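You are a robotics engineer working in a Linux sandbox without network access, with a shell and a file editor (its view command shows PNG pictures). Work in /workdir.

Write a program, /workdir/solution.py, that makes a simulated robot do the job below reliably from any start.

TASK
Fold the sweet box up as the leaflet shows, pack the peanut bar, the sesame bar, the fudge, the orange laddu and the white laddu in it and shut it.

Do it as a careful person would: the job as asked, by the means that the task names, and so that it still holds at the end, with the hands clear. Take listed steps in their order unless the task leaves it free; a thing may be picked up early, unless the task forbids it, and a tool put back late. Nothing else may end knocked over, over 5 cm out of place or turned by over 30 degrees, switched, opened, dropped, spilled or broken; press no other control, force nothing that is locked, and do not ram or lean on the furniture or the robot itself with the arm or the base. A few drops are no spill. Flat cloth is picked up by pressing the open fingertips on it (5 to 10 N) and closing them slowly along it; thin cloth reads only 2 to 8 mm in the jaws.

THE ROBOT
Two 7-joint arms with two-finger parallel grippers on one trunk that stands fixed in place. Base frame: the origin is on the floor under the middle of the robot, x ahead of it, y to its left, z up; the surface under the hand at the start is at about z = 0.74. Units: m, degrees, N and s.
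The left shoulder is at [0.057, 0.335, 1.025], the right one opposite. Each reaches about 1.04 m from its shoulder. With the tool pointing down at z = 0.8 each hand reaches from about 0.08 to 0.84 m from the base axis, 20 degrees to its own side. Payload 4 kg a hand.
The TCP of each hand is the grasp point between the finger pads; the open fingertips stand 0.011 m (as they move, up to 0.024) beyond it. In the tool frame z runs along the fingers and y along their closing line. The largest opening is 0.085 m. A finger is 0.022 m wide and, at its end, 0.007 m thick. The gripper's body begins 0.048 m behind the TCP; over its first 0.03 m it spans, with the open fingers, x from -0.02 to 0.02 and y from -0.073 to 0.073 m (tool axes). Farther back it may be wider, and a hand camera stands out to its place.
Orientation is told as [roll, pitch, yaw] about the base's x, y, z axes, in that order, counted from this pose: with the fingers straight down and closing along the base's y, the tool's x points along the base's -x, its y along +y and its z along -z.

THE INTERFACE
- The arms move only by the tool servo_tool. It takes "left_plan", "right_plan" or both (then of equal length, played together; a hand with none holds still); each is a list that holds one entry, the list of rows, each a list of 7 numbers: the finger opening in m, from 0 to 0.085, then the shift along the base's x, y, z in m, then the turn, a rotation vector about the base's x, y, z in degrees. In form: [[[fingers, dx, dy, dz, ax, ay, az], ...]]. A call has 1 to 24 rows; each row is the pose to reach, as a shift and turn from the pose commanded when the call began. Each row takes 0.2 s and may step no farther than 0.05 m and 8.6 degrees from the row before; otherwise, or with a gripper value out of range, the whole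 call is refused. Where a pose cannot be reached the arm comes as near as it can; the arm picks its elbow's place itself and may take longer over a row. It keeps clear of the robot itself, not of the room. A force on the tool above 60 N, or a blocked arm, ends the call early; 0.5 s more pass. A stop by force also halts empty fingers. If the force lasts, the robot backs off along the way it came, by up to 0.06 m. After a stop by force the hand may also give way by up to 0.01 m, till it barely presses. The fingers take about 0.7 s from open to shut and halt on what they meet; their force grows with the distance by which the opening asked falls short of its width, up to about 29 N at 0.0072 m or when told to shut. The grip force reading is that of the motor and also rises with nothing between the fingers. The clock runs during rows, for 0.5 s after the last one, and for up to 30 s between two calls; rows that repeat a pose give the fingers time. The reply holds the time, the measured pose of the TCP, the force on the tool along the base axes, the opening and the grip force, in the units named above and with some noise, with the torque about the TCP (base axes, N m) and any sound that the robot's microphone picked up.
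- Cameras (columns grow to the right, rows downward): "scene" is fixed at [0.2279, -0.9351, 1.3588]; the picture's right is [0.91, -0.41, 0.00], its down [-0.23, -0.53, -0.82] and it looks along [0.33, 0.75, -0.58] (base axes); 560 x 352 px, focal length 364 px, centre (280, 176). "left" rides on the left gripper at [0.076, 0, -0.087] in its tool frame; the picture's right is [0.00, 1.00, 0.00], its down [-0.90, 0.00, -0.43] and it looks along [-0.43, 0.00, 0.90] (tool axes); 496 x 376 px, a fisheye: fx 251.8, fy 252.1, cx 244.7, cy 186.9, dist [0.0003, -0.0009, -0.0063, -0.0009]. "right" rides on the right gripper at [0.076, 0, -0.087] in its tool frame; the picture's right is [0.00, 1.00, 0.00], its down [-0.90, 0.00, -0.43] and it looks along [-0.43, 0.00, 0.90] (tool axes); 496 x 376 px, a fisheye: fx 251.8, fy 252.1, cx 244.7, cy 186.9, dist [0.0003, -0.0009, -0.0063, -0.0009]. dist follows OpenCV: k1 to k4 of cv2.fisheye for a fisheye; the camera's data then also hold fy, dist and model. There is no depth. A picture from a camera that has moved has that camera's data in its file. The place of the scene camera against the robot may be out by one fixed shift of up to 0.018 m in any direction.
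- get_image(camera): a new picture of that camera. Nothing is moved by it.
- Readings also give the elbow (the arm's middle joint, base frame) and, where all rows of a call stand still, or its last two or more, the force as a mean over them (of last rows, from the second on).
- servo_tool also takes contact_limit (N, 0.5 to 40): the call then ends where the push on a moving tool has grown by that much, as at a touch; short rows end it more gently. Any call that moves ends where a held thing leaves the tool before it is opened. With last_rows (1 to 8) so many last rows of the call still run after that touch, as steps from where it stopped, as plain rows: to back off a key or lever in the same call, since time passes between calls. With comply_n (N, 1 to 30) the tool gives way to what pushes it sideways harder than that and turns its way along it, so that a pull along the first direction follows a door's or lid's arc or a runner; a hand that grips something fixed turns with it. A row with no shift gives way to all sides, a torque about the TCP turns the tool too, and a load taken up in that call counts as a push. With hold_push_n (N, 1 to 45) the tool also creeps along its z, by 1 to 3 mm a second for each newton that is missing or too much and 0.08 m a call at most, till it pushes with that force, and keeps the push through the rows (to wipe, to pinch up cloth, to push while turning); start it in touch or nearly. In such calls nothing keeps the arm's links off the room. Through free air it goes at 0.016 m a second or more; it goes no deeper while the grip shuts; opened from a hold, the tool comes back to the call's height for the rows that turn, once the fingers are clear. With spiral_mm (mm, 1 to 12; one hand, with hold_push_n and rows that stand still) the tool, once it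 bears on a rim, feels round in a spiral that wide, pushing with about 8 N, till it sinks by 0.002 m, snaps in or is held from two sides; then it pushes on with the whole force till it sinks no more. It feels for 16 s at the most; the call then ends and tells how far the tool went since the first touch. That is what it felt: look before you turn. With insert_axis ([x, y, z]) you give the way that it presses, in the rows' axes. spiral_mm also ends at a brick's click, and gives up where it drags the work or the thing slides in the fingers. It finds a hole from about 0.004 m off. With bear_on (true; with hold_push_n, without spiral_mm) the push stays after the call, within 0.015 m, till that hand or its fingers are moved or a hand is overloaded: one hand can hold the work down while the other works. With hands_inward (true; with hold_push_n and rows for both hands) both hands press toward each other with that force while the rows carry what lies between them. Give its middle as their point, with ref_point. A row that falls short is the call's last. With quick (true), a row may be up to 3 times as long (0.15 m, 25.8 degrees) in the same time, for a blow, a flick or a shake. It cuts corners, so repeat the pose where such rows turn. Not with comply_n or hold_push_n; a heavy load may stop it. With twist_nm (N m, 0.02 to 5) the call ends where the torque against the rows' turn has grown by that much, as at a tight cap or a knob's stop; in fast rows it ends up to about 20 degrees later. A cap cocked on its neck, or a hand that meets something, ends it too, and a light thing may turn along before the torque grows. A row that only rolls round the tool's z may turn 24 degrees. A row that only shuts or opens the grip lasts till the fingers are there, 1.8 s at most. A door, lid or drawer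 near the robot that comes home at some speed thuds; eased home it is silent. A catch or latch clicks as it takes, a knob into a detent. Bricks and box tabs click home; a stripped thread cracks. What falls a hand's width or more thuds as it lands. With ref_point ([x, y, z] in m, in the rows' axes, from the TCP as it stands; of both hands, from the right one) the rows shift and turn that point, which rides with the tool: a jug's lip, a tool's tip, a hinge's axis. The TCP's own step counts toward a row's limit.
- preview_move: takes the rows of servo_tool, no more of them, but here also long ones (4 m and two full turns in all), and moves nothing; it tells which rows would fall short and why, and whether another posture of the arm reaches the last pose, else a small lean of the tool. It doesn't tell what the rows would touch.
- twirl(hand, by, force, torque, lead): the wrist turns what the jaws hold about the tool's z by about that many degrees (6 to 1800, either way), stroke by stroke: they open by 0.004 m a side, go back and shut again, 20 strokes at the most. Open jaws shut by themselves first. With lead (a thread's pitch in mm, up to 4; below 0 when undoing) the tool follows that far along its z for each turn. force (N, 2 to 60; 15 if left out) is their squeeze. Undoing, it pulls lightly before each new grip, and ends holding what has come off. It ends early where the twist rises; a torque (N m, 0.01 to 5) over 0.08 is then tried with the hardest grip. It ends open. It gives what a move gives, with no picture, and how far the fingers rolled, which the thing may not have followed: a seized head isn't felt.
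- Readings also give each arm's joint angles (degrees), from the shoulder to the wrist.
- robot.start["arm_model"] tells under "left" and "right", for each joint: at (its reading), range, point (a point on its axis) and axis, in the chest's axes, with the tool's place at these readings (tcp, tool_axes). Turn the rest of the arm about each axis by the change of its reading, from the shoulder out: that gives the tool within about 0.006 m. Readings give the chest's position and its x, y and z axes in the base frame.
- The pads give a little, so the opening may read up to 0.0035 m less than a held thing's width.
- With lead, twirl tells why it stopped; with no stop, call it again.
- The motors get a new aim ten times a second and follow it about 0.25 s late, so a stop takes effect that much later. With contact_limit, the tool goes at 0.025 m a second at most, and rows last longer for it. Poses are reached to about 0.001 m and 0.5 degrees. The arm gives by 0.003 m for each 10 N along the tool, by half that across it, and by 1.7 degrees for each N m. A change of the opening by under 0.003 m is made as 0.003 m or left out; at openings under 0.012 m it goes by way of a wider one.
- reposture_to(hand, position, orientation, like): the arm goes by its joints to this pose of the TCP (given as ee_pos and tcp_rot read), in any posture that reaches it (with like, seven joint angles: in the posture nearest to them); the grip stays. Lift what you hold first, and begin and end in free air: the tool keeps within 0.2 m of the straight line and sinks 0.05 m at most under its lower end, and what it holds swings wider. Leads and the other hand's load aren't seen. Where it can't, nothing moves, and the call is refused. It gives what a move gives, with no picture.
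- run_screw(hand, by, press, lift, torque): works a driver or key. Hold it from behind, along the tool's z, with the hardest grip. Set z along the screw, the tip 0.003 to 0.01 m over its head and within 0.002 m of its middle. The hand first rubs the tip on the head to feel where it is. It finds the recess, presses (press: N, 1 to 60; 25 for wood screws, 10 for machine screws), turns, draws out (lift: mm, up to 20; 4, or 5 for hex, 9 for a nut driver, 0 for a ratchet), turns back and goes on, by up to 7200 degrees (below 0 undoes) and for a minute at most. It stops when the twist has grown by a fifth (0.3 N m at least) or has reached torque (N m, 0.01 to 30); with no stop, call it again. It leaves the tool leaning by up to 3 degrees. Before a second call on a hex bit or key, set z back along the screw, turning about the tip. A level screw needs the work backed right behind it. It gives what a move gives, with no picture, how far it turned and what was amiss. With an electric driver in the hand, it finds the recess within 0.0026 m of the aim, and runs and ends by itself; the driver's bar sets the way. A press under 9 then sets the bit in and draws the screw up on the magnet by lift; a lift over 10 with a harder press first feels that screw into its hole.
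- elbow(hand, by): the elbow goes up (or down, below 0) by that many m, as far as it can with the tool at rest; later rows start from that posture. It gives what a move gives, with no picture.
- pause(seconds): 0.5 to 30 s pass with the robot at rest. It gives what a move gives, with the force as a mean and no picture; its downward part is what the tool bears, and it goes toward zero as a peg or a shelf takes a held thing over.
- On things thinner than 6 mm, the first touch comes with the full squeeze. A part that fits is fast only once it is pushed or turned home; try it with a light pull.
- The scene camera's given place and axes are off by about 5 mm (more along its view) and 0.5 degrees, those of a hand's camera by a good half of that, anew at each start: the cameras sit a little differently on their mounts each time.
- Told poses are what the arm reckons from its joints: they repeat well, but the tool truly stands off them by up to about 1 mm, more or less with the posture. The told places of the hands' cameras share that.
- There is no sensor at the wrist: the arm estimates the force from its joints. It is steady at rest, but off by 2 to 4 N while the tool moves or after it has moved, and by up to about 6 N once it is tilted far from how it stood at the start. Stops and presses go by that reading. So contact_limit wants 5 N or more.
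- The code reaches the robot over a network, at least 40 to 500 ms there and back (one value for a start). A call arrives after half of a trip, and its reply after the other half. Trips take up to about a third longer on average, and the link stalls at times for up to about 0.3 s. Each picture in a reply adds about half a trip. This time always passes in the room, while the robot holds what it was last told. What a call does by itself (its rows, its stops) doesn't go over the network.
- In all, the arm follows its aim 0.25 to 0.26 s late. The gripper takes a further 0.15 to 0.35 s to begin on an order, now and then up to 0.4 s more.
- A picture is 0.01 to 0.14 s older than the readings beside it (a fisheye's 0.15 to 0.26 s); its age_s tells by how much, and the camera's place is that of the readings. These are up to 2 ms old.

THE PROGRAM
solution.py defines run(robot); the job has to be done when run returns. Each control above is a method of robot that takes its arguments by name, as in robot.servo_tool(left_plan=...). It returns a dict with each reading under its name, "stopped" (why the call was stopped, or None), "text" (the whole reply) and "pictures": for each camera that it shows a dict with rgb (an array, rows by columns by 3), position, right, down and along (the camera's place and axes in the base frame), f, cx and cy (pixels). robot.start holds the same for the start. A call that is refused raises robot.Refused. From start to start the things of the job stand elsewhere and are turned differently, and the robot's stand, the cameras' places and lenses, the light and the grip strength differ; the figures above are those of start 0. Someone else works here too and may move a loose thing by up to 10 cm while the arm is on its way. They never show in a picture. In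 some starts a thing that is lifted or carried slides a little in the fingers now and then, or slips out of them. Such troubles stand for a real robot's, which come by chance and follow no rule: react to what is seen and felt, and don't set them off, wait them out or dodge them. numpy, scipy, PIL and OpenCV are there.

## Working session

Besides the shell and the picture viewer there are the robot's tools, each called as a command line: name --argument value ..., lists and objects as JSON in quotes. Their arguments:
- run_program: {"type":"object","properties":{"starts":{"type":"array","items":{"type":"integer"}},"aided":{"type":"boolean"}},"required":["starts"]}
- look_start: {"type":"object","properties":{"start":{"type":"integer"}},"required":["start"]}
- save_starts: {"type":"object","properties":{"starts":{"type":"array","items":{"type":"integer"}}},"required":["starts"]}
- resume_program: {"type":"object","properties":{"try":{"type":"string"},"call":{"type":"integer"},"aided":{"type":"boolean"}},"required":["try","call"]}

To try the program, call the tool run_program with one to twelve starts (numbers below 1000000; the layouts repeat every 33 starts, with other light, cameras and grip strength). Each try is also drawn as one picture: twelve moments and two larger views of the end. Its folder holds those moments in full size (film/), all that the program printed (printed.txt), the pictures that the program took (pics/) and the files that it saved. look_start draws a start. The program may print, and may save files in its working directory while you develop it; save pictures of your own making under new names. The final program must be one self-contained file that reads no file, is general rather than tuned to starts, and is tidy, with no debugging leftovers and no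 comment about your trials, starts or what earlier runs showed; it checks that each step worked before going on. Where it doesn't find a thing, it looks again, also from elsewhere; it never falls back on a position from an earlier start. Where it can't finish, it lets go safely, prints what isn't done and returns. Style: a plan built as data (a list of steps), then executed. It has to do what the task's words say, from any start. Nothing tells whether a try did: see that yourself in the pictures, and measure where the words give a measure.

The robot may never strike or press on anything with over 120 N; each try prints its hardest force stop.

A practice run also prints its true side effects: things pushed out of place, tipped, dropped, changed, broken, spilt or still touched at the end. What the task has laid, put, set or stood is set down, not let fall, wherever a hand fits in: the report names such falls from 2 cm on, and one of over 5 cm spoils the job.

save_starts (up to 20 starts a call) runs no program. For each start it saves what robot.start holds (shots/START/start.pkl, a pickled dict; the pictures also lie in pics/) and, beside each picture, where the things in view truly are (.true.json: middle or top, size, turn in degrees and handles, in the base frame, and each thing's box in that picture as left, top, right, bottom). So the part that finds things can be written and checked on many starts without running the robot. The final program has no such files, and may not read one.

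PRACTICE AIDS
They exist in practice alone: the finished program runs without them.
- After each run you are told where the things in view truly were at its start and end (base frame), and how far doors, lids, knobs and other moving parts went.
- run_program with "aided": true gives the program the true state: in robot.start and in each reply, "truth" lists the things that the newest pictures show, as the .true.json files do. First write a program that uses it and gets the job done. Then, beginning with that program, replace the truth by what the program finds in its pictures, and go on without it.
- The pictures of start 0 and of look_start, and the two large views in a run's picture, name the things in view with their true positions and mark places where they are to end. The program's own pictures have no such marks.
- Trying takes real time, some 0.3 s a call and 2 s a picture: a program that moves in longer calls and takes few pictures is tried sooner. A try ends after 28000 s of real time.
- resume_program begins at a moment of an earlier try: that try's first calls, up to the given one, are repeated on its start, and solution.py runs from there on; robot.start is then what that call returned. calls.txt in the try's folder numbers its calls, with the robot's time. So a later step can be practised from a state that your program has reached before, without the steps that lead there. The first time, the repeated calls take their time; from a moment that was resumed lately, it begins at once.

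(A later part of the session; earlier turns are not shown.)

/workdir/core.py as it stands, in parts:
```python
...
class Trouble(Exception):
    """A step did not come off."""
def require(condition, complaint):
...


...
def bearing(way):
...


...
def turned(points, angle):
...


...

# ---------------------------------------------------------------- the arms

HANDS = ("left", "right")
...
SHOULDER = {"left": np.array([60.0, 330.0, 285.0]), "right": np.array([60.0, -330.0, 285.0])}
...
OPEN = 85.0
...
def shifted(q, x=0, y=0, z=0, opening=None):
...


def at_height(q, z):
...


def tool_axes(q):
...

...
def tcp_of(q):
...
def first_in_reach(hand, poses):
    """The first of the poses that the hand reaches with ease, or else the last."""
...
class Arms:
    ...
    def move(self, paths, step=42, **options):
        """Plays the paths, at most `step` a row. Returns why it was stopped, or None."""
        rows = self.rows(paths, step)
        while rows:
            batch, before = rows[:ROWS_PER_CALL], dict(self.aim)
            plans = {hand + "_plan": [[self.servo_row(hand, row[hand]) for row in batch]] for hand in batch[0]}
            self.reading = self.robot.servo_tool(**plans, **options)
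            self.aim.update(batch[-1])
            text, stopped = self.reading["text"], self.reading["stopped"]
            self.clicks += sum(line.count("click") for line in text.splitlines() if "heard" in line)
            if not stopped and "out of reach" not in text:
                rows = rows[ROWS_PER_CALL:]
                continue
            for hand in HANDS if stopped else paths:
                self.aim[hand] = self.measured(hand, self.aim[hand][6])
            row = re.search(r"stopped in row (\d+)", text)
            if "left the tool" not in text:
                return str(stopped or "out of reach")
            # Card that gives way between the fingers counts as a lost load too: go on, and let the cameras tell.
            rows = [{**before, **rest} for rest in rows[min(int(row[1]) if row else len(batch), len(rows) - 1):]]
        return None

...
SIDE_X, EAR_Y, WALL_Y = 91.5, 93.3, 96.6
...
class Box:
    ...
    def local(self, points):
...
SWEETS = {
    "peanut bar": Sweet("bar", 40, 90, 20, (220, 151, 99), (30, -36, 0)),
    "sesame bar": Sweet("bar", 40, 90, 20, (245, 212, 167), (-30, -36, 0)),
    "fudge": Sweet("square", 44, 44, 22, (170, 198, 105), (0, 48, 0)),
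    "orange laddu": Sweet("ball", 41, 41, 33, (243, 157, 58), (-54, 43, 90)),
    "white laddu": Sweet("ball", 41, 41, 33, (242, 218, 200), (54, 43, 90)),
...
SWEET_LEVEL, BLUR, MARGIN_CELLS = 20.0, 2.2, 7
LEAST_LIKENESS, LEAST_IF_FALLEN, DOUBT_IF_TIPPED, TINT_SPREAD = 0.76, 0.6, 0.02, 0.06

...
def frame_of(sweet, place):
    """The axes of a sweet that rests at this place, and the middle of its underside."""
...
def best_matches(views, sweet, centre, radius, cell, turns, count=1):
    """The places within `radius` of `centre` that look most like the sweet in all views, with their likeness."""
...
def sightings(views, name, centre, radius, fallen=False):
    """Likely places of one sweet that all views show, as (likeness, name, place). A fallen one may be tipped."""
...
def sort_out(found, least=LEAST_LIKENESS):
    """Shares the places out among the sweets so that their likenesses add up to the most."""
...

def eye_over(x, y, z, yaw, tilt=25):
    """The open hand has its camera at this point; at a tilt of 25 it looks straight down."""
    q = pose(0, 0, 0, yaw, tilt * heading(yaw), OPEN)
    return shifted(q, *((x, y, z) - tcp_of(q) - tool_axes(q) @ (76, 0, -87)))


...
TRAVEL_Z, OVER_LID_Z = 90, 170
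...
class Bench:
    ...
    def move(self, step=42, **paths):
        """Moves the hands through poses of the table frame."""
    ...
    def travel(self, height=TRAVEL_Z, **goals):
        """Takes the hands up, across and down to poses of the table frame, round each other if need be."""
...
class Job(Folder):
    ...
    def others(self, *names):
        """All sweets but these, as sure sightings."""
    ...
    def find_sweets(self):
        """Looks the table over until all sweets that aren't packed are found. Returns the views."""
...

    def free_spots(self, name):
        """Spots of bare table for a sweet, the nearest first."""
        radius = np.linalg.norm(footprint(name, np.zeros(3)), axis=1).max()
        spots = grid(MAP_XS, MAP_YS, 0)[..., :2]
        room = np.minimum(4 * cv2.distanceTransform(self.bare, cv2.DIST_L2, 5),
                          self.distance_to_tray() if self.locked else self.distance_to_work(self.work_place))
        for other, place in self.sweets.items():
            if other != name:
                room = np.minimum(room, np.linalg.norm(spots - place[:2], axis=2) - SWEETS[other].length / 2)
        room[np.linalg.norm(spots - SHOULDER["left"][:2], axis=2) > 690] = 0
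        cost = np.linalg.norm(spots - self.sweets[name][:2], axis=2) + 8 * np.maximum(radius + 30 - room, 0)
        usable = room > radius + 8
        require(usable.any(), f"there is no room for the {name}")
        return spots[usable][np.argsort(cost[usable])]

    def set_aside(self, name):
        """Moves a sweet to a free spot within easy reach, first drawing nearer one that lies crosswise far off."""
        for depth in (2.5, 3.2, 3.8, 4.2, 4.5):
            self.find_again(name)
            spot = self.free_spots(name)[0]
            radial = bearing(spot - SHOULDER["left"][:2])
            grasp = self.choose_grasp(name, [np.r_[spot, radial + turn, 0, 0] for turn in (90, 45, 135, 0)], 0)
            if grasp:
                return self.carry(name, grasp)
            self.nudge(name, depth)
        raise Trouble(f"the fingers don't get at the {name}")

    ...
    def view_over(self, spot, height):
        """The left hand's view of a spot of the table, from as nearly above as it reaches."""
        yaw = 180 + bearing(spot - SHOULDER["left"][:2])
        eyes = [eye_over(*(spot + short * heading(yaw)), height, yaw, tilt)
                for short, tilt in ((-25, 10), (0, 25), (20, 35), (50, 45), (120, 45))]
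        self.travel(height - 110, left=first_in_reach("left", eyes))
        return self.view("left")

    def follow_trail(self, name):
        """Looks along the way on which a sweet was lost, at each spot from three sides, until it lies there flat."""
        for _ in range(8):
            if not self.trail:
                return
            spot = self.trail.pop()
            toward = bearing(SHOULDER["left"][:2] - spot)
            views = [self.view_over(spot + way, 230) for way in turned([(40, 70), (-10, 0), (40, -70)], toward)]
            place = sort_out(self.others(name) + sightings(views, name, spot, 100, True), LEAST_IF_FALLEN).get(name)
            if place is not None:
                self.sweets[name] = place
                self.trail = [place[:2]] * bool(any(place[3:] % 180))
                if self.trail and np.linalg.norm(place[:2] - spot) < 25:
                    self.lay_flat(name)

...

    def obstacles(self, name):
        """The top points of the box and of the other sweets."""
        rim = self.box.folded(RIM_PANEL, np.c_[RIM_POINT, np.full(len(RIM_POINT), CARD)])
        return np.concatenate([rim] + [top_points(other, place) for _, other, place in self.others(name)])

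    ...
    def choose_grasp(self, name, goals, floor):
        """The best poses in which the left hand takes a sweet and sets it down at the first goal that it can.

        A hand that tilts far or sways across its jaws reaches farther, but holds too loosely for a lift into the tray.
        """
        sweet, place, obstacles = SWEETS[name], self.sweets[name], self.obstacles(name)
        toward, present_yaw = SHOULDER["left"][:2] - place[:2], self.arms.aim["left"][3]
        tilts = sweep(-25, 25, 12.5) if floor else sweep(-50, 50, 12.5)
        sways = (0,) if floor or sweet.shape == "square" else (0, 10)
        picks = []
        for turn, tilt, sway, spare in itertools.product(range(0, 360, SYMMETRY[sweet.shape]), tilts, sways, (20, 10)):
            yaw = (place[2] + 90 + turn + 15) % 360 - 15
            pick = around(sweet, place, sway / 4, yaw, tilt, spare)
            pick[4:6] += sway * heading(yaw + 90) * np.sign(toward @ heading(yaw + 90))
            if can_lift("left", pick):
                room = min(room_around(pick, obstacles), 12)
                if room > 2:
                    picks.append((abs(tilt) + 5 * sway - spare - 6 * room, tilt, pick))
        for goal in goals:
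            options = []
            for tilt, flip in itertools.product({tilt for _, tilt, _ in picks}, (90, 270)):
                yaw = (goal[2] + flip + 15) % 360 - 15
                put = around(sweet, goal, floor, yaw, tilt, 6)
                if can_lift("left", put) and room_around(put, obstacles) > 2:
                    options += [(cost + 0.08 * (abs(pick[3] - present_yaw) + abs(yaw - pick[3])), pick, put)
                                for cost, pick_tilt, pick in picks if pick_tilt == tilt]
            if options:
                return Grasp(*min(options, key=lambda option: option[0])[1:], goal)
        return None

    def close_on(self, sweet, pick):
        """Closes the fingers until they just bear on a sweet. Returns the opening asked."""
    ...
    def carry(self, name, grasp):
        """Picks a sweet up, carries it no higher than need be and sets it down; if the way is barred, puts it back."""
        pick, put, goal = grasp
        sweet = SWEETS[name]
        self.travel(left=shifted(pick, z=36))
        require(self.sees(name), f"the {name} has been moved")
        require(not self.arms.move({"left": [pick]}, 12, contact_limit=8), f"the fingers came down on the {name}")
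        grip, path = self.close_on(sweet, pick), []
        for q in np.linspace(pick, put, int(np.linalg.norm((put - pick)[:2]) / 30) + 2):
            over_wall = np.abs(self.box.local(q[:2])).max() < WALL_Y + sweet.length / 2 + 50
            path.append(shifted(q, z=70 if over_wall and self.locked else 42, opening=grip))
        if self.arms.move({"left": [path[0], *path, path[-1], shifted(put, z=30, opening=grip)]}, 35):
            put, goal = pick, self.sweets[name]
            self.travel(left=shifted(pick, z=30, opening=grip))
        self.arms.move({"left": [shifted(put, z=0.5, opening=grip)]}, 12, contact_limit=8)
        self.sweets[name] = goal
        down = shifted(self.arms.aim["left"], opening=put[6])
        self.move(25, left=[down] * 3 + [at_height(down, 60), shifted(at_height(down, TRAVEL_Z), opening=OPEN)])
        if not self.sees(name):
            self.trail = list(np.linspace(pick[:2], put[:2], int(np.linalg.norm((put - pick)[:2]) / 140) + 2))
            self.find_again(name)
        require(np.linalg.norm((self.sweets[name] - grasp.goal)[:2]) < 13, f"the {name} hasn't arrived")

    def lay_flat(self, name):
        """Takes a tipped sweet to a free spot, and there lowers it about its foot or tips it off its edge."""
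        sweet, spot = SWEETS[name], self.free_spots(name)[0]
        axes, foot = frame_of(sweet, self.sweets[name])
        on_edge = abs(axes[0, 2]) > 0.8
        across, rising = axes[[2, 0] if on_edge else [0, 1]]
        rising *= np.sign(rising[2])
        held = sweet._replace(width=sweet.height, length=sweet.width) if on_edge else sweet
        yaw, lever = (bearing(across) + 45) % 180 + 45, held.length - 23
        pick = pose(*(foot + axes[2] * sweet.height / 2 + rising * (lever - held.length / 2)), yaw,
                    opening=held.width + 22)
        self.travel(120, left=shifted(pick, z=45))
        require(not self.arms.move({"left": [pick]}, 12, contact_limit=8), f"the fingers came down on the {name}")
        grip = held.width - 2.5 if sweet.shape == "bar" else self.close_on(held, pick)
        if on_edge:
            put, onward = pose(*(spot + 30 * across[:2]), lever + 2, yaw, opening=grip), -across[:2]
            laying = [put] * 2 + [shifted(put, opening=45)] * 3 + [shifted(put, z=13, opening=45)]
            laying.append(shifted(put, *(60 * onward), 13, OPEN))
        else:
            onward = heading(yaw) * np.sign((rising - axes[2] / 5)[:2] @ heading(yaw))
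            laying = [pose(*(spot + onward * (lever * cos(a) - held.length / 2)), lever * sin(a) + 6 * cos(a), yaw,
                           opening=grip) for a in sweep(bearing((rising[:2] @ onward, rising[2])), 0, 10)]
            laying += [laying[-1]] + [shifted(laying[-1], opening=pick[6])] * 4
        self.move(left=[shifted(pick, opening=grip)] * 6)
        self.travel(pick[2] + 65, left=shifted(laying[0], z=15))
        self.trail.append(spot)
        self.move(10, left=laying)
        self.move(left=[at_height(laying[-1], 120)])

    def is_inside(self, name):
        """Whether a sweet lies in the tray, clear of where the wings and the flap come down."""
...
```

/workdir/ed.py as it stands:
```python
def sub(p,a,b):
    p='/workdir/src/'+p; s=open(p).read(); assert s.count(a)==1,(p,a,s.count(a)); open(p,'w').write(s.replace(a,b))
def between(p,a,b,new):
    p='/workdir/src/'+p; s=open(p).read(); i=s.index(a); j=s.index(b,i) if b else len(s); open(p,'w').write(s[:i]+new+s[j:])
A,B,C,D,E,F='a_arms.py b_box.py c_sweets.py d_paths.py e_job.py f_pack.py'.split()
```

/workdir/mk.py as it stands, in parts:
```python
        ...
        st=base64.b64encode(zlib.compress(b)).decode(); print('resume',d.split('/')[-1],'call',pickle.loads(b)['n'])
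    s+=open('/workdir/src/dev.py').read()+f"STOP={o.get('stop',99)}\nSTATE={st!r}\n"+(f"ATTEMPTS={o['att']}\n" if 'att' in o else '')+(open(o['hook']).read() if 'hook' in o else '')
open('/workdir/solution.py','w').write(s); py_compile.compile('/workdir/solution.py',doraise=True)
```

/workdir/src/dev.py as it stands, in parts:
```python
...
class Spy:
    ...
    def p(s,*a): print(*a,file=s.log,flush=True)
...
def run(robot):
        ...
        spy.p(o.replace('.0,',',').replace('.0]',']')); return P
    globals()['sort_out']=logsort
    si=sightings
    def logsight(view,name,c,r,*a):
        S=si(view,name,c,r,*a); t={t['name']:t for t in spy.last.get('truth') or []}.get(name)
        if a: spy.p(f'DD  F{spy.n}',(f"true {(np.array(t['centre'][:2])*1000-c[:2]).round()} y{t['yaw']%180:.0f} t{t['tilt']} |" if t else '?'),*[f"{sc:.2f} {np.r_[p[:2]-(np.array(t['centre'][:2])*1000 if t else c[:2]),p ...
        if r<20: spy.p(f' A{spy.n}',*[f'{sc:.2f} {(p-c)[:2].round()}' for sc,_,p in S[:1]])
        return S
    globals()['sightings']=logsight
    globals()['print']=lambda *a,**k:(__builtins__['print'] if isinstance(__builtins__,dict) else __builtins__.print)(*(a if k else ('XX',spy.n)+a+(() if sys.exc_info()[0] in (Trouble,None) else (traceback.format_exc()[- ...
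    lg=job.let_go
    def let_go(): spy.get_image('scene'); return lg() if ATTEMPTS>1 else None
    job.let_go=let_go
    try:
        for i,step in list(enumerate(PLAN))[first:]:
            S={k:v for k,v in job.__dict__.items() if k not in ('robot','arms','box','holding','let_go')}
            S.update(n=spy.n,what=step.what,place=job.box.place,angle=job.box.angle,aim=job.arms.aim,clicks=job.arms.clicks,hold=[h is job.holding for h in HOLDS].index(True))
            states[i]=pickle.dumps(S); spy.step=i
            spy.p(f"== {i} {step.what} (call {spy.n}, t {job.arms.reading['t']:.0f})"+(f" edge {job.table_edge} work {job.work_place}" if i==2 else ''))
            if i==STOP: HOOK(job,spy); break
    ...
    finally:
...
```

View /workdir/tmp/m.png

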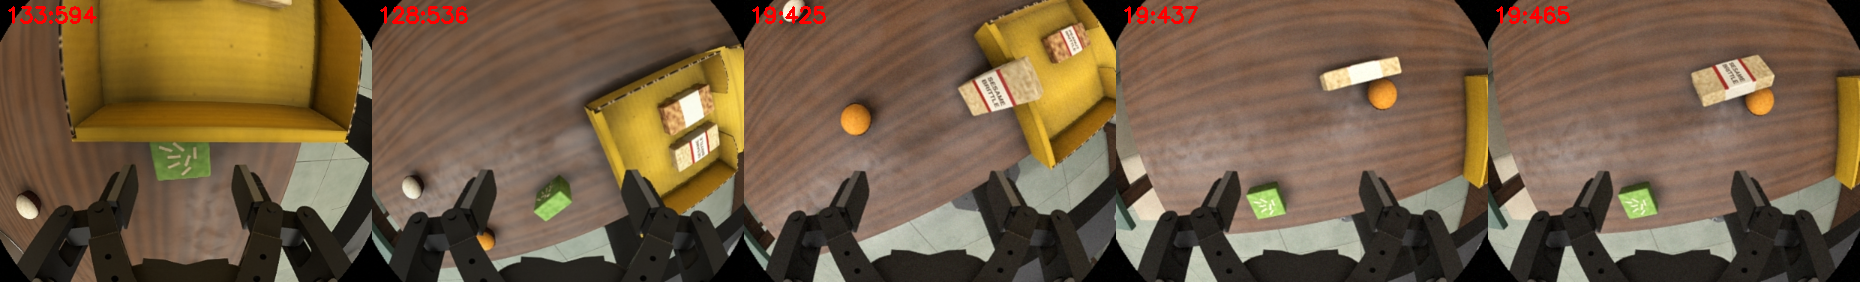

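```bash
cd /workdir && grep -E "^39[3-6] " runs/090_start1010/joints.txt | cut -c1-110; python3 - <<'E'
from ed import *
sub(A,'''            rows = [{**before, **rest} for rest in rows[min(int(row[1]) if row else len(batch), len(rows) - 1):]]
''','''            rest = rows[min(int(row[1]) if row else len(batch), len(rows) - 1):]
            rows = self.rows({hand: [poses.get(hand, before[hand]) for poses in rest] for hand in HANDS}, step)
''')
sub(C,'LEAST_LIKENESS, LEAST_IF_FALLEN, DOUBT_IF_TIPPED, TINT_SPREAD = 0.76, 0.6, 0.02, 0.06','''LEAST_LIKENESS, LEAST_IF_FALLEN, FAINT_LIKENESS = 0.76, 0.62, 0.42
DOUBT_IF_TIPPED, TINT_SPREAD = 0.02, 0.06''')
between(F,'    def free_spots(','        radius = np.linalg.norm(footprint','''    def free_spot(self, name):
        """The nearest spot of the table that is known to have room for a sweet."""
''')
sub(F,'return spots[usable][np.argsort(cost[usable])]','return spots[usable][np.argmin(cost[usable])]')
sub(F,'''        for depth in (2.5, 3.2, 3.8, 4.2, 4.5):
            self.find_again(name)
            spot = self.free_spots(name)[0]
''','''        for depth in (2.5, 3.2, 3.8, 4.2, 4.5):
            self.find_again(name)
            spot = self.sure_spot(name)
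''')
sub(F,'''    def set_aside(self, name):''','''    def sure_spot(self, name):
        """A free spot that has just been looked at, since other sweets may have been moved there."""
        for _ in range(3):
            spot = self.free_spot(name)
            self.look_over(spot)
            if np.linalg.norm(self.free_spot(name) - spot) < 40:
                break
        return self.free_spot(name)

    def set_aside(self, name):''')
between(F,'    def follow_trail(','    def obstacles(','''    def look_over(self, spot, name=None):
        """Takes in the loose sweets that lie round a spot. Returns whether the named one is among them."""
        views = [self.view_over(spot, 200)]
        found = [(sure if other in self.packed else 0.85, other, place) for sure, other, place in self.others(name)]
        for _, loose, last in self.others(*self.packed):
            found += [(score + 0.1 * (np.linalg.norm((place - last)[:2]) < 6), loose, place)
                      for score, _, place in sightings(views, loose, spot, 130)]
        places = sort_out(found)
        self.sweets.update(places)
        return name in places

    def follow_trail(self, name):
        """Looks along the way on which a sweet was lost, at each spot from three sides, until it is seen lying flat."""
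        for _ in range(12):
            if not self.trail:
                return
            spot = self.trail.pop()
            toward = bearing(SHOULDER["left"][:2] - spot)
            views = [self.view_over(spot + way, 230) for way in turned([(40, 70), (-10, 0), (40, -70)], toward)]
            found = self.others(name) + sightings(views, name, spot, 100, fallen=True)
            place = sort_out(found, FAINT_LIKENESS).get(name)
            if place is not None and np.linalg.norm(place[:2] - spot) > 30:
                self.trail.append(place[:2])
            elif name in sort_out(found, LEAST_IF_FALLEN):
                self.sweets[name], self.trail = place, []
                if any(place[3:] % 180):
                    self.lay_flat(name)

    def find_again(self, name):
        """Looks at a sweet from close above, following it if it has been moved or has fallen."""
        self.follow_trail(name)
        for _ in range(4):
            last = self.sweets[name]
            if not self.look_over(last[:2], name):
                self.find_sweets()
            if np.linalg.norm((self.sweets[name] - last)[:2]) < 25:
                return
        raise Trouble(f"the {name} isn't to be seen")

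    def sees(self, name):
        """Whether the left hand's camera sees the sweet where it should be."""
        place = self.sweets[name]
        return any(score > FAINT_LIKENESS and np.linalg.norm((seen - place)[:2]) < 13
                   for score, _, seen in sightings([self.view("left")], name, place, 12))

    def is_in_hand(self, name, lift):
        """Whether the sweet is seen so high over its place, rather than lying there or not at all."""
        view, place, scores = self.view("left"), self.sweets[name], []
        for lower in (0, lift):
            view.at[2] -= lower
            scores.append(best_matches([view], SWEETS[name], place, 8, 1, [place[2:]])[0][0])
        return scores[1] > max(scores[0], FAINT_LIKENESS)

    def is_over_tray(self, point, margin=0):
        return self.locked and np.abs(self.box.local(point[:2])).max() < WALL_Y + margin

''')
sub(F,'''                if room > 2:
                    picks.append((abs(tilt) + 5 * sway - spare - 6 * room, tilt, pick))
''','''                behind_wall = self.is_over_tray(camera_of(pick)) != self.is_over_tray(place)
                if room > 2:
                    picks.append((abs(tilt) + 5 * sway - spare - 6 * room + 40 * behind_wall, tilt, pick))
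''')
sub(D,'''def eye_over(''','''def camera_of(q):
    return tcp_of(q) + tool_axes(q) @ (76, 0, -87)


def eye_over(''')
sub(D,'(x, y, z) - tcp_of(q) - tool_axes(q) @ (76, 0, -87)','(x, y, z) - camera_of(q)')
between(F,'        grip, path = self.close_on(sweet, pick), []','    def lay_flat(','''        grip = self.close_on(sweet, pick)
        path = [shifted(q, z=70 if self.is_over_tray(q, sweet.length / 2 + 50) and not self.is_inside(name) else 42,
                        opening=grip) for q in spaced(pick, put, 30)]
        if self.arms.move({"left": [path[0], *path, path[-1]] + [shifted(put, z=30, opening=grip)] * 2}, 35):
            put, goal = pick, self.sweets[name]
            self.travel(left=shifted(pick, z=30, opening=grip))
        self.sweets[name] = goal
        held = self.is_in_hand(name, 30)
        if held:
            self.arms.move({"left": [shifted(put, z=0.5, opening=grip)]}, 12, contact_limit=8)
        down = shifted(self.arms.aim["left"], opening=put[6])
        self.move(25, left=[down] * 3 + [at_height(down, 60), shifted(at_height(down, TRAVEL_Z), opening=OPEN)])
        if not (held and self.sees(name)):
            self.trail = list(spaced(pick[:2], put[:2], 120))
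            self.find_again(name)
        require(held, f"the {name} has slipped out of the fingers")
        require(np.linalg.norm((self.sweets[name] - grasp.goal)[:2]) < 13, f"the {name} hasn't arrived")

''')
sub(A,'''# ---------------------------------------------------------------- the arms''','''def spaced(first, last, step):
    """Points or poses from the first to the last, at most `step` apart on the table."""
    return np.linspace(first, last, int(np.linalg.norm((last - first)[:2]) / step) + 2)


# ---------------------------------------------------------------- the arms''')
sub(F,'''        sweet, spot = SWEETS[name], self.free_spots(name)[0]
        axes, foot = frame_of(sweet, self.sweets[name])
''','''        sweet, place = SWEETS[name], self.sweets[name]
        axes, foot = frame_of(sweet, place)
        self.trail = [place[:2]]
        spot = self.sure_spot(name)
''')
sub(F,'''        self.travel(height - 110, left=first_in_reach("left", eyes))''','''        self.travel(height - 110, left=first_in_reach("left", eyes))''')
s=open('/workdir/src/dev.py').read()
s=s.replace("    globals()['sightings']=logsight\n","""    globals()['sightings']=logsight
    bm=best_matches
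    def logbm(views,sweet,c,r,*a):
        M=bm(views,sweet,c,r,*a)
        if r==8: spy.p(f' H{spy.n} {sweet.shape} {M[0][0]:.2f}',*[round(t['centre'][2]*1000-740) for t in spy.last.get('truth') or [] if SWEETS.get(t['name'])==sweet])
        return M
    globals()['best_matches']=logbm
""")
open('/workdir/src/dev.py','w').write(s)
E
python3 - <<'E'
import sys; sys.path.insert(0,'/workdir')
import subprocess; subprocess.run(['/workdir/mk.py','final'])
from core import *
for h in (200,230):
    print([round(eye_over(0,0,h,135,t)[2]) for t in (10,25,35,45)])
E
```

```text
393 close_on l [5, 81, -35, 30, 0, 55, 67] [808, -19, 13, 106, -10, 36]
394 carry l [20, 48, -1, 97, -13, -3, 13] [709, 76, 43, 159, -35, 14]
395 carry l [20, 52, -2, 97, -12, -6, 13] [709, 76, 13, 159, -35, 14]
396 carry l [22, 45, 1, 95, -13, 3, 13] [709, 76, 89, 159, -35, 14]
[90, 79, 76, 77]
[120, 109, 106, 107]
```

```bash
cd /workdir && python3 -m pyflakes core.py 2>/dev/null | head; ./mk.py hook=h9.py
```

```text
(no output)
```

run_program --starts '[133,128,19,25]' --aided true

```text
start 133: the program ran to its end; ended at 516 s after 304 calls; force stops 0; side effects: peanut bar was let fall 4 cm into its place; picture: runs/091_start133/film.png
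truly, at the start (base frame, m): sweet box middle [0.596, -0.326, 0.741], turned 172.0 degrees; peanut bar middle [0.62, 0.061, 0.75], turned 104.0 degrees; sweet box inside top [0.596, -0.328, 0.743], turned 172.0 degrees; sesame bar middle [0.528, 0.067, 0.75], turned -9.0 degrees; fudge middle [0.634, 0.146, 0.751], turned 8.0 degrees; orange laddu middle [0.517, 0.189, 0.756], turned -37.0 degrees; white laddu middle [0.756, 0.044, 0.756], turned -58.0 degrees; sweet box right side middle [0.48, -0.31, 0.741], turned to 0.0 degrees (shut 90.0, open 0.0); sweet box right front ear middle [0.496, -0.189, 0.741], turned to -0.0 degrees (shut 90.0, open 0.0); sweet box right back ear middle [0.463, -0.431, 0.741], turned to 0.0 degrees (shut 90.0, open 0.0); sweet box front wall middle [0.612, -0.205, 0.741], turned to -0.0 degrees (shut 90.0, open 0.0); sweet box back wall middle [0.579, -0.447, 0.741], turned to -0.0 degrees (shut 90.0, open 0.0); sweet box wall top middle [0.616, -0.177, 0.741], turned to -0.0 degrees (shut 90.0, open 0.0); sweet box inner wall middle [0.62, -0.148, 0.741], turned to 0.0 degrees (shut 90.0, open 0.0); sweet box right lid wing middle [0.457, -0.552, 0.741], turned to 0.0 degrees (shut 90.0, open 0.0); sweet box left side middle [0.712, -0.342, 0.741], turned to 0.0 degrees (shut 90.0, open 0.0)
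truly, at the end (base frame, m): sweet box middle [0.522, -0.153, 0.741], turned -180.0 degrees; peanut bar middle [0.678, 0.072, 0.75], turned 51.0 degrees; sweet box inside top [0.522, -0.155, 0.743], turned -180.0 degrees; sesame bar middle [0.528, 0.067, 0.75], turned -9.0 degrees; fudge middle [0.634, 0.146, 0.751], turned 8.0 degrees; orange laddu middle [0.517, 0.189, 0.756], turned -37.0 degrees; white laddu middle [0.756, 0.044, 0.756], turned -58.0 degrees; sweet box wall top middle [0.522, -0.06, 0.793], turned to 89.7 degrees (shut 90.0, open 0.0); sweet box inner wall middle [0.522, -0.064, 0.767], turned to 89.5 degrees (shut 90.0, open 0.0); sweet box front wall middle [0.522, -0.057, 0.767], turned to 89.4 degrees (shut 90.0, open 0.0); sweet box left front ear middle [0.585, -0.06, 0.767], turned to 89.6 degrees (shut 90.0, open 0.0); sweet box lid flap middle [0.522, -0.465, 0.869], turned to 43.6 degrees (shut 90.0, open 0.0); sweet box left side middle [0.614, -0.153, 0.767], turned to 89.3 degrees (shut 90.0, open 0.0); sweet box right side middle [0.43, -0.153, 0.767], turned to 89.3 degrees (shut 90.0, open 0.0); sweet box left back ear middle [0.586, -0.247, 0.767], turned to 89.2 degrees (shut 90.0, open 0.0); sweet box lid middle [0.522, -0.377, 0.807], turned to 0.6 degrees (shut 90.0, open 0.0)
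truly, parts that move: sweet box right side turns from 90 (shut) to 0 (open) degrees: 0 at the start, 0 to 161.6 on the way, 89.3 at the end; sweet box right front ear turns from 90 (shut) to 0 (open) degrees: -0 at the start, -78.9 to 133.2 on the way, 89.6 at the end; sweet box right back ear turns from 90 (shut) to 0 (open) degrees: 0 at the start, -78.9 to 172 on the way, 89.6 at the end; sweet box front wall turns from 90 (shut) to 0 (open) degrees: -0 at the start, -0 to 91.6 on the way, 89.4 at the end; sweet box back wall turns from 90 (shut) to 0 (open) degrees: -0 at the start, -0.9 to 26.8 on the way, 26.8 at the end; sweet box wall top turns from 90 (shut) to 0 (open) degrees: -0 at the start, -0 to 92 on the way, 89.7 at the end; sweet box inner wall turns from 90 (shut) to 0 (open) degrees: 0 at the start, 0 to 119 on the way, 89.5 at the end; sweet box right lid wing turns from 90 (shut) to 0 (open) degrees: 0 at the start, 0 to 172 on the way, 95.9 at the end

start 128: the program ran to its end; ended at 472 s after 284 calls; force stops 0; side effects: none; picture: runs/091_start128/film.png
truly, at the start (base frame, m): sweet box middle [0.639, -0.202, 0.741], turned -173.0 degrees; peanut bar middle [0.682, 0.074, 0.75], turned -79.0 degrees; sweet box inside top [0.639, -0.204, 0.743], turned -173.0 degrees; sesame bar middle [0.591, 0.171, 0.75], turned -28.0 degrees; fudge middle [0.844, 0.193, 0.751], turned -98.0 degrees; orange laddu middle [0.502, 0.168, 0.756], turned -63.0 degrees; white laddu middle [0.678, 0.278, 0.756], turned -19.0 degrees; sweet box right side middle [0.523, -0.217, 0.741], turned to 0.0 degrees (shut 90.0, open 0.0); sweet box right front ear middle [0.508, -0.095, 0.741], turned to -0.0 degrees (shut 90.0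, open 0.0); sweet box right back ear middle [0.538, -0.337, 0.741], turned to 0.0 degrees (shut 90.0, open 0.0); sweet box front wall middle [0.624, -0.081, 0.741], turned to -0.0 degrees (shut 90.0, open 0.0); sweet box back wall middle [0.654, -0.323, 0.741], turned to -0.0 degrees (shut 90.0, open 0.0); sweet box wall top middle [0.62, -0.052, 0.741], turned to -0.0 degrees (shut 90.0, open 0.0); sweet box inner wall middle [0.617, -0.024, 0.741], turned to 0.0 degrees (shut 90.0, open 0.0); sweet box left side middle [0.755, -0.188, 0.741], turned to 0.0 degrees (shut 90.0, open 0.0); sweet box right lid wing middle [0.563, -0.456, 0.741], turned to 0.0 degrees (shut 90.0, open 0.0)
truly, at the end (base frame, m): sweet box middle [0.572, -0.1, 0.741], turned 179.0 degrees; peanut bar middle [0.677, 0.071, 0.75], turned -77.0 degrees; sweet box inside top [0.572, -0.101, 0.743], turned 179.0 degrees; sesame bar middle [0.591, 0.171, 0.75], turned -28.0 degrees; fudge middle [0.844, 0.193, 0.751], turned -98.0 degrees; orange laddu middle [0.502, 0.168, 0.756], turned -63.0 degrees; white laddu middle [0.678, 0.278, 0.756], turned -19.0 degrees; sweet box wall top middle [0.573, -0.006, 0.793], turned to 88.1 degrees (shut 90.0, open 0.0); sweet box inner wall middle [0.573, -0.01, 0.768], turned to 91.1 degrees (shut 90.0, open 0.0); sweet box front wall middle [0.573, -0.003, 0.767], turned to 89.4 degrees (shut 90.0, open 0.0); sweet box left front ear middle [0.635, -0.007, 0.767], turned to 89.6 degrees (shut 90.0, open 0.0); sweet box lid flap middle [0.569, -0.41, 0.871], turned to 43.9 degrees (shut 90.0, open 0.0); sweet box left side middle [0.664, -0.1, 0.767], turned to 89.1 degrees (shut 90.0, open 0.0); sweet box right side middle [0.48, -0.099, 0.767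], turned to 89.2 degrees (shut 90.0, open 0.0); sweet box left back ear middle [0.634, -0.194, 0.767], turned to 89.1 degrees (shut 90.0, open 0.0); sweet box lid middle [0.57, -0.322, 0.808], turned to 0.4 degrees (shut 90.0, open 0.0)
truly, parts that move: sweet box right side turns from 90 (shut) to 0 (open) degrees: 0 at the start, 0 to 161.1 on the way, 89.2 at the end; sweet box right front ear turns from 90 (shut) to 0 (open) degrees: -0 at the start, -78.2 to 133.8 on the way, 89.6 at the end; sweet box right back ear turns from 90 (shut) to 0 (open) degrees: 0 at the start, -78.1 to 172 on the way, 89.2 at the end; sweet box front wall turns from 90 (shut) to 0 (open) degrees: -0 at the start, -0 to 91.9 on the way, 89.4 at the end; sweet box back wall turns from 90 (shut) to 0 (open) degrees: -0 at the start, -1.3 to 27.6 on the way, 27.6 at the end; sweet box wall top turns from 90 (shut) to 0 (open) degrees: -0 at the start, -0 to 91.1 on the way, 88.1 at the end; sweet box inner wall turns from 90 (shut) to 0 (open) degrees: 0 at the start, 0 to 121 on the way, 91.1 at the end; sweet box left side turns from 90 (shut) to 0 (open) degrees: 0 at the start, 0 to 160.6 on the way, 89.1 at the end

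start 19: the program ran to its end; ended at 420 s after 293 calls; force stops 0; side effects: peanut bar was let fall 3 cm into its place; picture: runs/091_start19/film.png
truly, at the start (base frame, m): sweet box middle [0.613, -0.16, 0.741], turned 179.0 degrees; peanut bar middle [0.688, 0.139, 0.75], turned -86.0 degrees; sweet box inside top [0.613, -0.162, 0.743], turned 179.0 degrees; sesame bar middle [0.655, 0.297, 0.75], turned -92.0 degrees; fudge middle [0.493, 0.278, 0.751], turned 94.0 degrees; orange laddu middle [0.519, 0.138, 0.756], turned 178.0 degrees; white laddu middle [0.795, 0.105, 0.756], turned 117.0 degrees; sweet box right side middle [0.496, -0.158, 0.741], turned to 0.0 degrees (shut 90.0, open 0.0); sweet box right front ear middle [0.498, -0.036, 0.741], turned to -0.0 degrees (shut 90.0, open 0.0); sweet box right back ear middle [0.495, -0.28, 0.741], turned to 0.0 degrees (shut 90.0, open 0.0); sweet box front wall middle [0.615, -0.038, 0.741], turned to -0.0 degrees (shut 90.0, open 0.0); sweet box wall top middle [0.615, -0.009, 0.741], turned to -0.0 degrees (shut 90.0, open 0.0); sweet box inner wall middle [0.616, 0.02, 0.741], turned to 0.0 degrees (shut 90.0, open 0.0); sweet box back wall middle [0.612, -0.282, 0.741], turned to -0.0 degrees (shut 90.0, open 0.0); sweet box left side middle [0.73, -0.162, 0.741], turned to 0.0 degrees (shut 90.0, open 0.0); sweet box left front ear middle [0.732, -0.039, 0.741], turned to -0.0 degrees (shut 90.0, open 0.0)
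truly, at the end (base frame, m): sweet box middle [0.522, -0.15, 0.741], turned 179.0 degrees; peanut bar middle [0.648, 0.048, 0.75], turned -118.0 degrees; sweet box inside top [0.522, -0.151, 0.743], turned 179.0 degrees; sesame bar middle [0.655, 0.297, 0.75], turned -92.0 degrees; fudge middle [0.493, 0.278, 0.751], turned 94.0 degrees; orange laddu middle [0.519, 0.138, 0.756], turned 178.0 degrees; white laddu middle [0.795, 0.105, 0.756], turned 117.0 degrees; sweet box wall top middle [0.523, -0.056, 0.793], turned to 88.6 degrees (shut 90.0, open 0.0); sweet box inner wall middle [0.523, -0.06, 0.768], turned to 90.6 degrees (shut 90.0, open 0.0); sweet box front wall middle [0.523, -0.053, 0.767], turned to 89.4 degrees (shut 90.0, open 0.0); sweet box left front ear middle [0.585, -0.057, 0.767], turned to 89.6 degrees (shut 90.0, open 0.0); sweet box lid flap middle [0.518, -0.461, 0.868], turned to 43.6 degrees (shut 90.0, open 0.0); sweet box left side middle [0.613, -0.151, 0.767], turned to 89.2 degrees (shut 90.0, open 0.0); sweet box right side middle [0.43, -0.148, 0.767], turned to 89.2 degrees (shut 90.0, open 0.0); sweet box left back ear middle [0.584, -0.244, 0.767], turned to 88.3 degrees (shut 90.0, open 0.0); sweet box lid middle [0.519, -0.373, 0.806], turned to 0.4 degrees (shut 90.0, open 0.0)
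truly, parts that move: sweet box right side turns from 90 (shut) to 0 (open) degrees: 0 at the start, 0 to 161.3 on the way, 89.2 at the end; sweet box right front ear turns from 90 (shut) to 0 (open) degrees: -0 at the start, -78.9 to 132.1 on the way, 89.6 at the end; sweet box right back ear turns from 90 (shut) to 0 (open) degrees: 0 at the start, -78.9 to 172 on the way, 88.4 at the end; sweet box front wall turns from 90 (shut) to 0 (open) degrees: -0 at the start, -0 to 91.7 on the way, 89.4 at the end; sweet box wall top turns from 90 (shut) to 0 (open) degrees: -0 at the start, -0 to 91.5 on the way, 88.6 at the end; sweet box inner wall turns from 90 (shut) to 0 (open) degrees: 0 at the start, 0 to 121 on the way, 90.6 at the end; sweet box back wall turns from 90 (shut) to 0 (open) degrees: -0 at the start, -0.9 to 26.8 on the way, 26.8 at the end; sweet box left side turns from 90 (shut) to 0 (open) degrees: 0 at the start, 0 to 160.9 on the way, 89.2 at the end

start 25: the program ran to its end; ended at 455 s after 305 calls; force stops 0; side effects: none; picture: runs/091_start25/film.png
truly, at the start (base frame, m): sweet box middle [0.649, -0.227, 0.741], turned -180.0 degrees; peanut bar middle [0.791, 0.273, 0.75], turned 2.0 degrees; sweet box inside top [0.649, -0.228, 0.743], turned -180.0 degrees; sesame bar middle [0.796, 0.085, 0.75], turned 179.0 degrees; fudge middle [0.968, 0.068, 0.751], turned -98.0 degrees; orange laddu middle [0.728, 0.105, 0.756], turned -65.0 degrees; white laddu middle [0.714, 0.24, 0.756], turned 57.0 degrees; sweet box right front ear middle [0.531, -0.105, 0.741], turned to -0.0 degrees (shut 90.0, open 0.0); sweet box right side middle [0.532, -0.227, 0.741], turned to 0.0 degrees (shut 90.0, open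 0.0); sweet box front wall middle [0.648, -0.104, 0.741], turned to -0.0 degrees (shut 90.0, open 0.0); sweet box wall top middle [0.648, -0.075, 0.741], turned to -0.0 degrees (shut 90.0, open 0.0); sweet box inner wall middle [0.648, -0.047, 0.741], turned to 0.0 degrees (shut 90.0, open 0.0); sweet box right back ear middle [0.533, -0.349, 0.741], turned to 0.0 degrees (shut 90.0, open 0.0)
truly, at the end (base frame, m): sweet box middle [0.587, -0.077, 0.741], turned 179.0 degrees; peanut bar middle [0.73, 0.348, 0.75], turned 93.0 degrees; sweet box inside top [0.587, -0.079, 0.743], turned 179.0 degrees; sesame bar middle [0.796, 0.085, 0.75], turned 179.0 degrees; fudge middle [0.968, 0.068, 0.751], turned -98.0 degrees; orange laddu middle [0.728, 0.105, 0.756], turned -65.0 degrees; white laddu middle [0.714, 0.24, 0.756], turned 57.0 degrees; sweet box wall top middle [0.588, 0.016, 0.793], turned to 88.0 degrees (shut 90.0, open 0.0); sweet box inner wall middle [0.588, 0.012, 0.768], turned to 91.2 degrees (shut 90.0, open 0.0); sweet box front wall middle [0.588, 0.02, 0.767], turned to 89.4 degrees (shut 90.0, open 0.0); sweet box left front ear middle [0.65, 0.015, 0.767], turned to 89.6 degrees (shut 90.0, open 0.0); sweet box lid flap middle [0.584, -0.388, 0.87], turned to 44.0 degrees (shut 90.0, open 0.0); sweet box left side middle [0.679, -0.078, 0.767], turned to 89.1 degrees (shut 90.0, open 0.0); sweet box right side middle [0.495, -0.076, 0.767], turned to 89.1 degrees (shut 90.0, open 0.0); sweet box left back ear middle [0.649, -0.172, 0.767], turned to 88.5 degrees (shut 90.0, open 0.0); sweet box lid middle [0.584, -0.3, 0.808], turned to 0.0 degrees (shut 90.0, open 0.0)
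truly, parts that move: sweet box right front ear turns from 90 (shut) to 0 (open) degrees: -0 at the start, -78.3 to 132.5 on the way, 89.6 at the end; sweet box right side turns from 90 (shut) to 0 (open) degrees: 0 at the start, 0 to 161.2 on the way, 89.1 at the end; sweet box front wall turns from 90 (shut) to 0 (open) degrees: -0 at the start, -0 to 91.9 on the way, 89.4 at the end; sweet box wall top turns from 90 (shut) to 0 (open) degrees: -0 at the start, -0 to 90.9 on the way, 88 at the end; sweet box inner wall turns from 90 (shut) to 0 (open) degrees: 0 at the start, 0 to 122.6 on the way, 91.2 at the end; sweet box right back ear turns from 90 (shut) to 0 (open) degrees: 0 at the start, -78.3 to 172 on the way, 88.5 at the end; sweet box back wall turns from 90 (shut) to 0 (open) degrees: -0 at the start, -0.9 to 27.5 on the way, 27.5 at the end; sweet box right lid wing turns from 90 (shut) to 0 (open) degrees: 0 at the start, 0 to 172 on the way, 92.1 at the end
```

```bash
cd /workdir && grep -m1 -A14 "^XX" runs/091_start133/log.txt | cut -c1-150; grep -h "^ H" runs/091*/log.txt | paste - - | cut -c1-60
```

```text
XX Traceback (most recent call last):
  File "solution.py", line 1964, in run
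    if not carry_out(job,step): spy.p('XX FAILED'); break
           ~~~~~~~~~^^^^^^^^^^
  File "solution.py", line 1846, in carry_out
    step.action(job, *step.arguments)
    ~~~~~~~~~~~^^^^^^^^^^^^^^^^^^^^^^
  File "solution.py", line 1807, in pack
    self.carry(name, grasp)
    ~~~~~~~~~~^^^^^^^^^^^^^
  File "solution.py", line 1740, in carry
    self.find_again(name)
    ~~~~~~~~~~~~~~~^^^^^^
  File "solution.py", line 1625, in find_again
    self.follow_trail(name)
 H277 bar 0.02 10	 H277 bar 0.06 10
 H30 bar 0.20 40	 H30 bar 0.66 40
 H297 bar 0.00 10	 H297 bar 0.04 10
 H286 bar 0.05 10	 H286 bar 0.10 10
 H282 bar 0.20 37	 H282 bar 0.66 37
 H298 bar 0.09 10	 H298 bar 0.13 10
```

```bash
cd /workdir && tail -8 runs/091_start133/log.txt | cut -c1-150
```

```text
  File "solution.py", line 1625, in find_again
    self.follow_trail(name)
    ~~~~~~~~~~~~~~~~~^^^^^^
  File "solution.py", line 1614, in follow_trail
    found = self.others(name) + sightings(views, name, spot, 100, fallen=True)
                                ~~~~~~~~~^^^^^^^^^^^^^^^^^^^^^^^^^^^^^^^^^^^^^
TypeError: run.<locals>.logsight() got an unexpected keyword argument 'fallen'
```

```bash
cd /workdir && sed -i "s/def logsight(view,name,c,r,\*a):/def logsight(view,name,c,r,**a):/; s/S=si(view,name,c,r,\*a);/S=si(view,name,c,r,**a);/" src/dev.py && ./mk.py hook=h9.py && grep -c "r,\*\*a" solution.py
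```

```text
2
```

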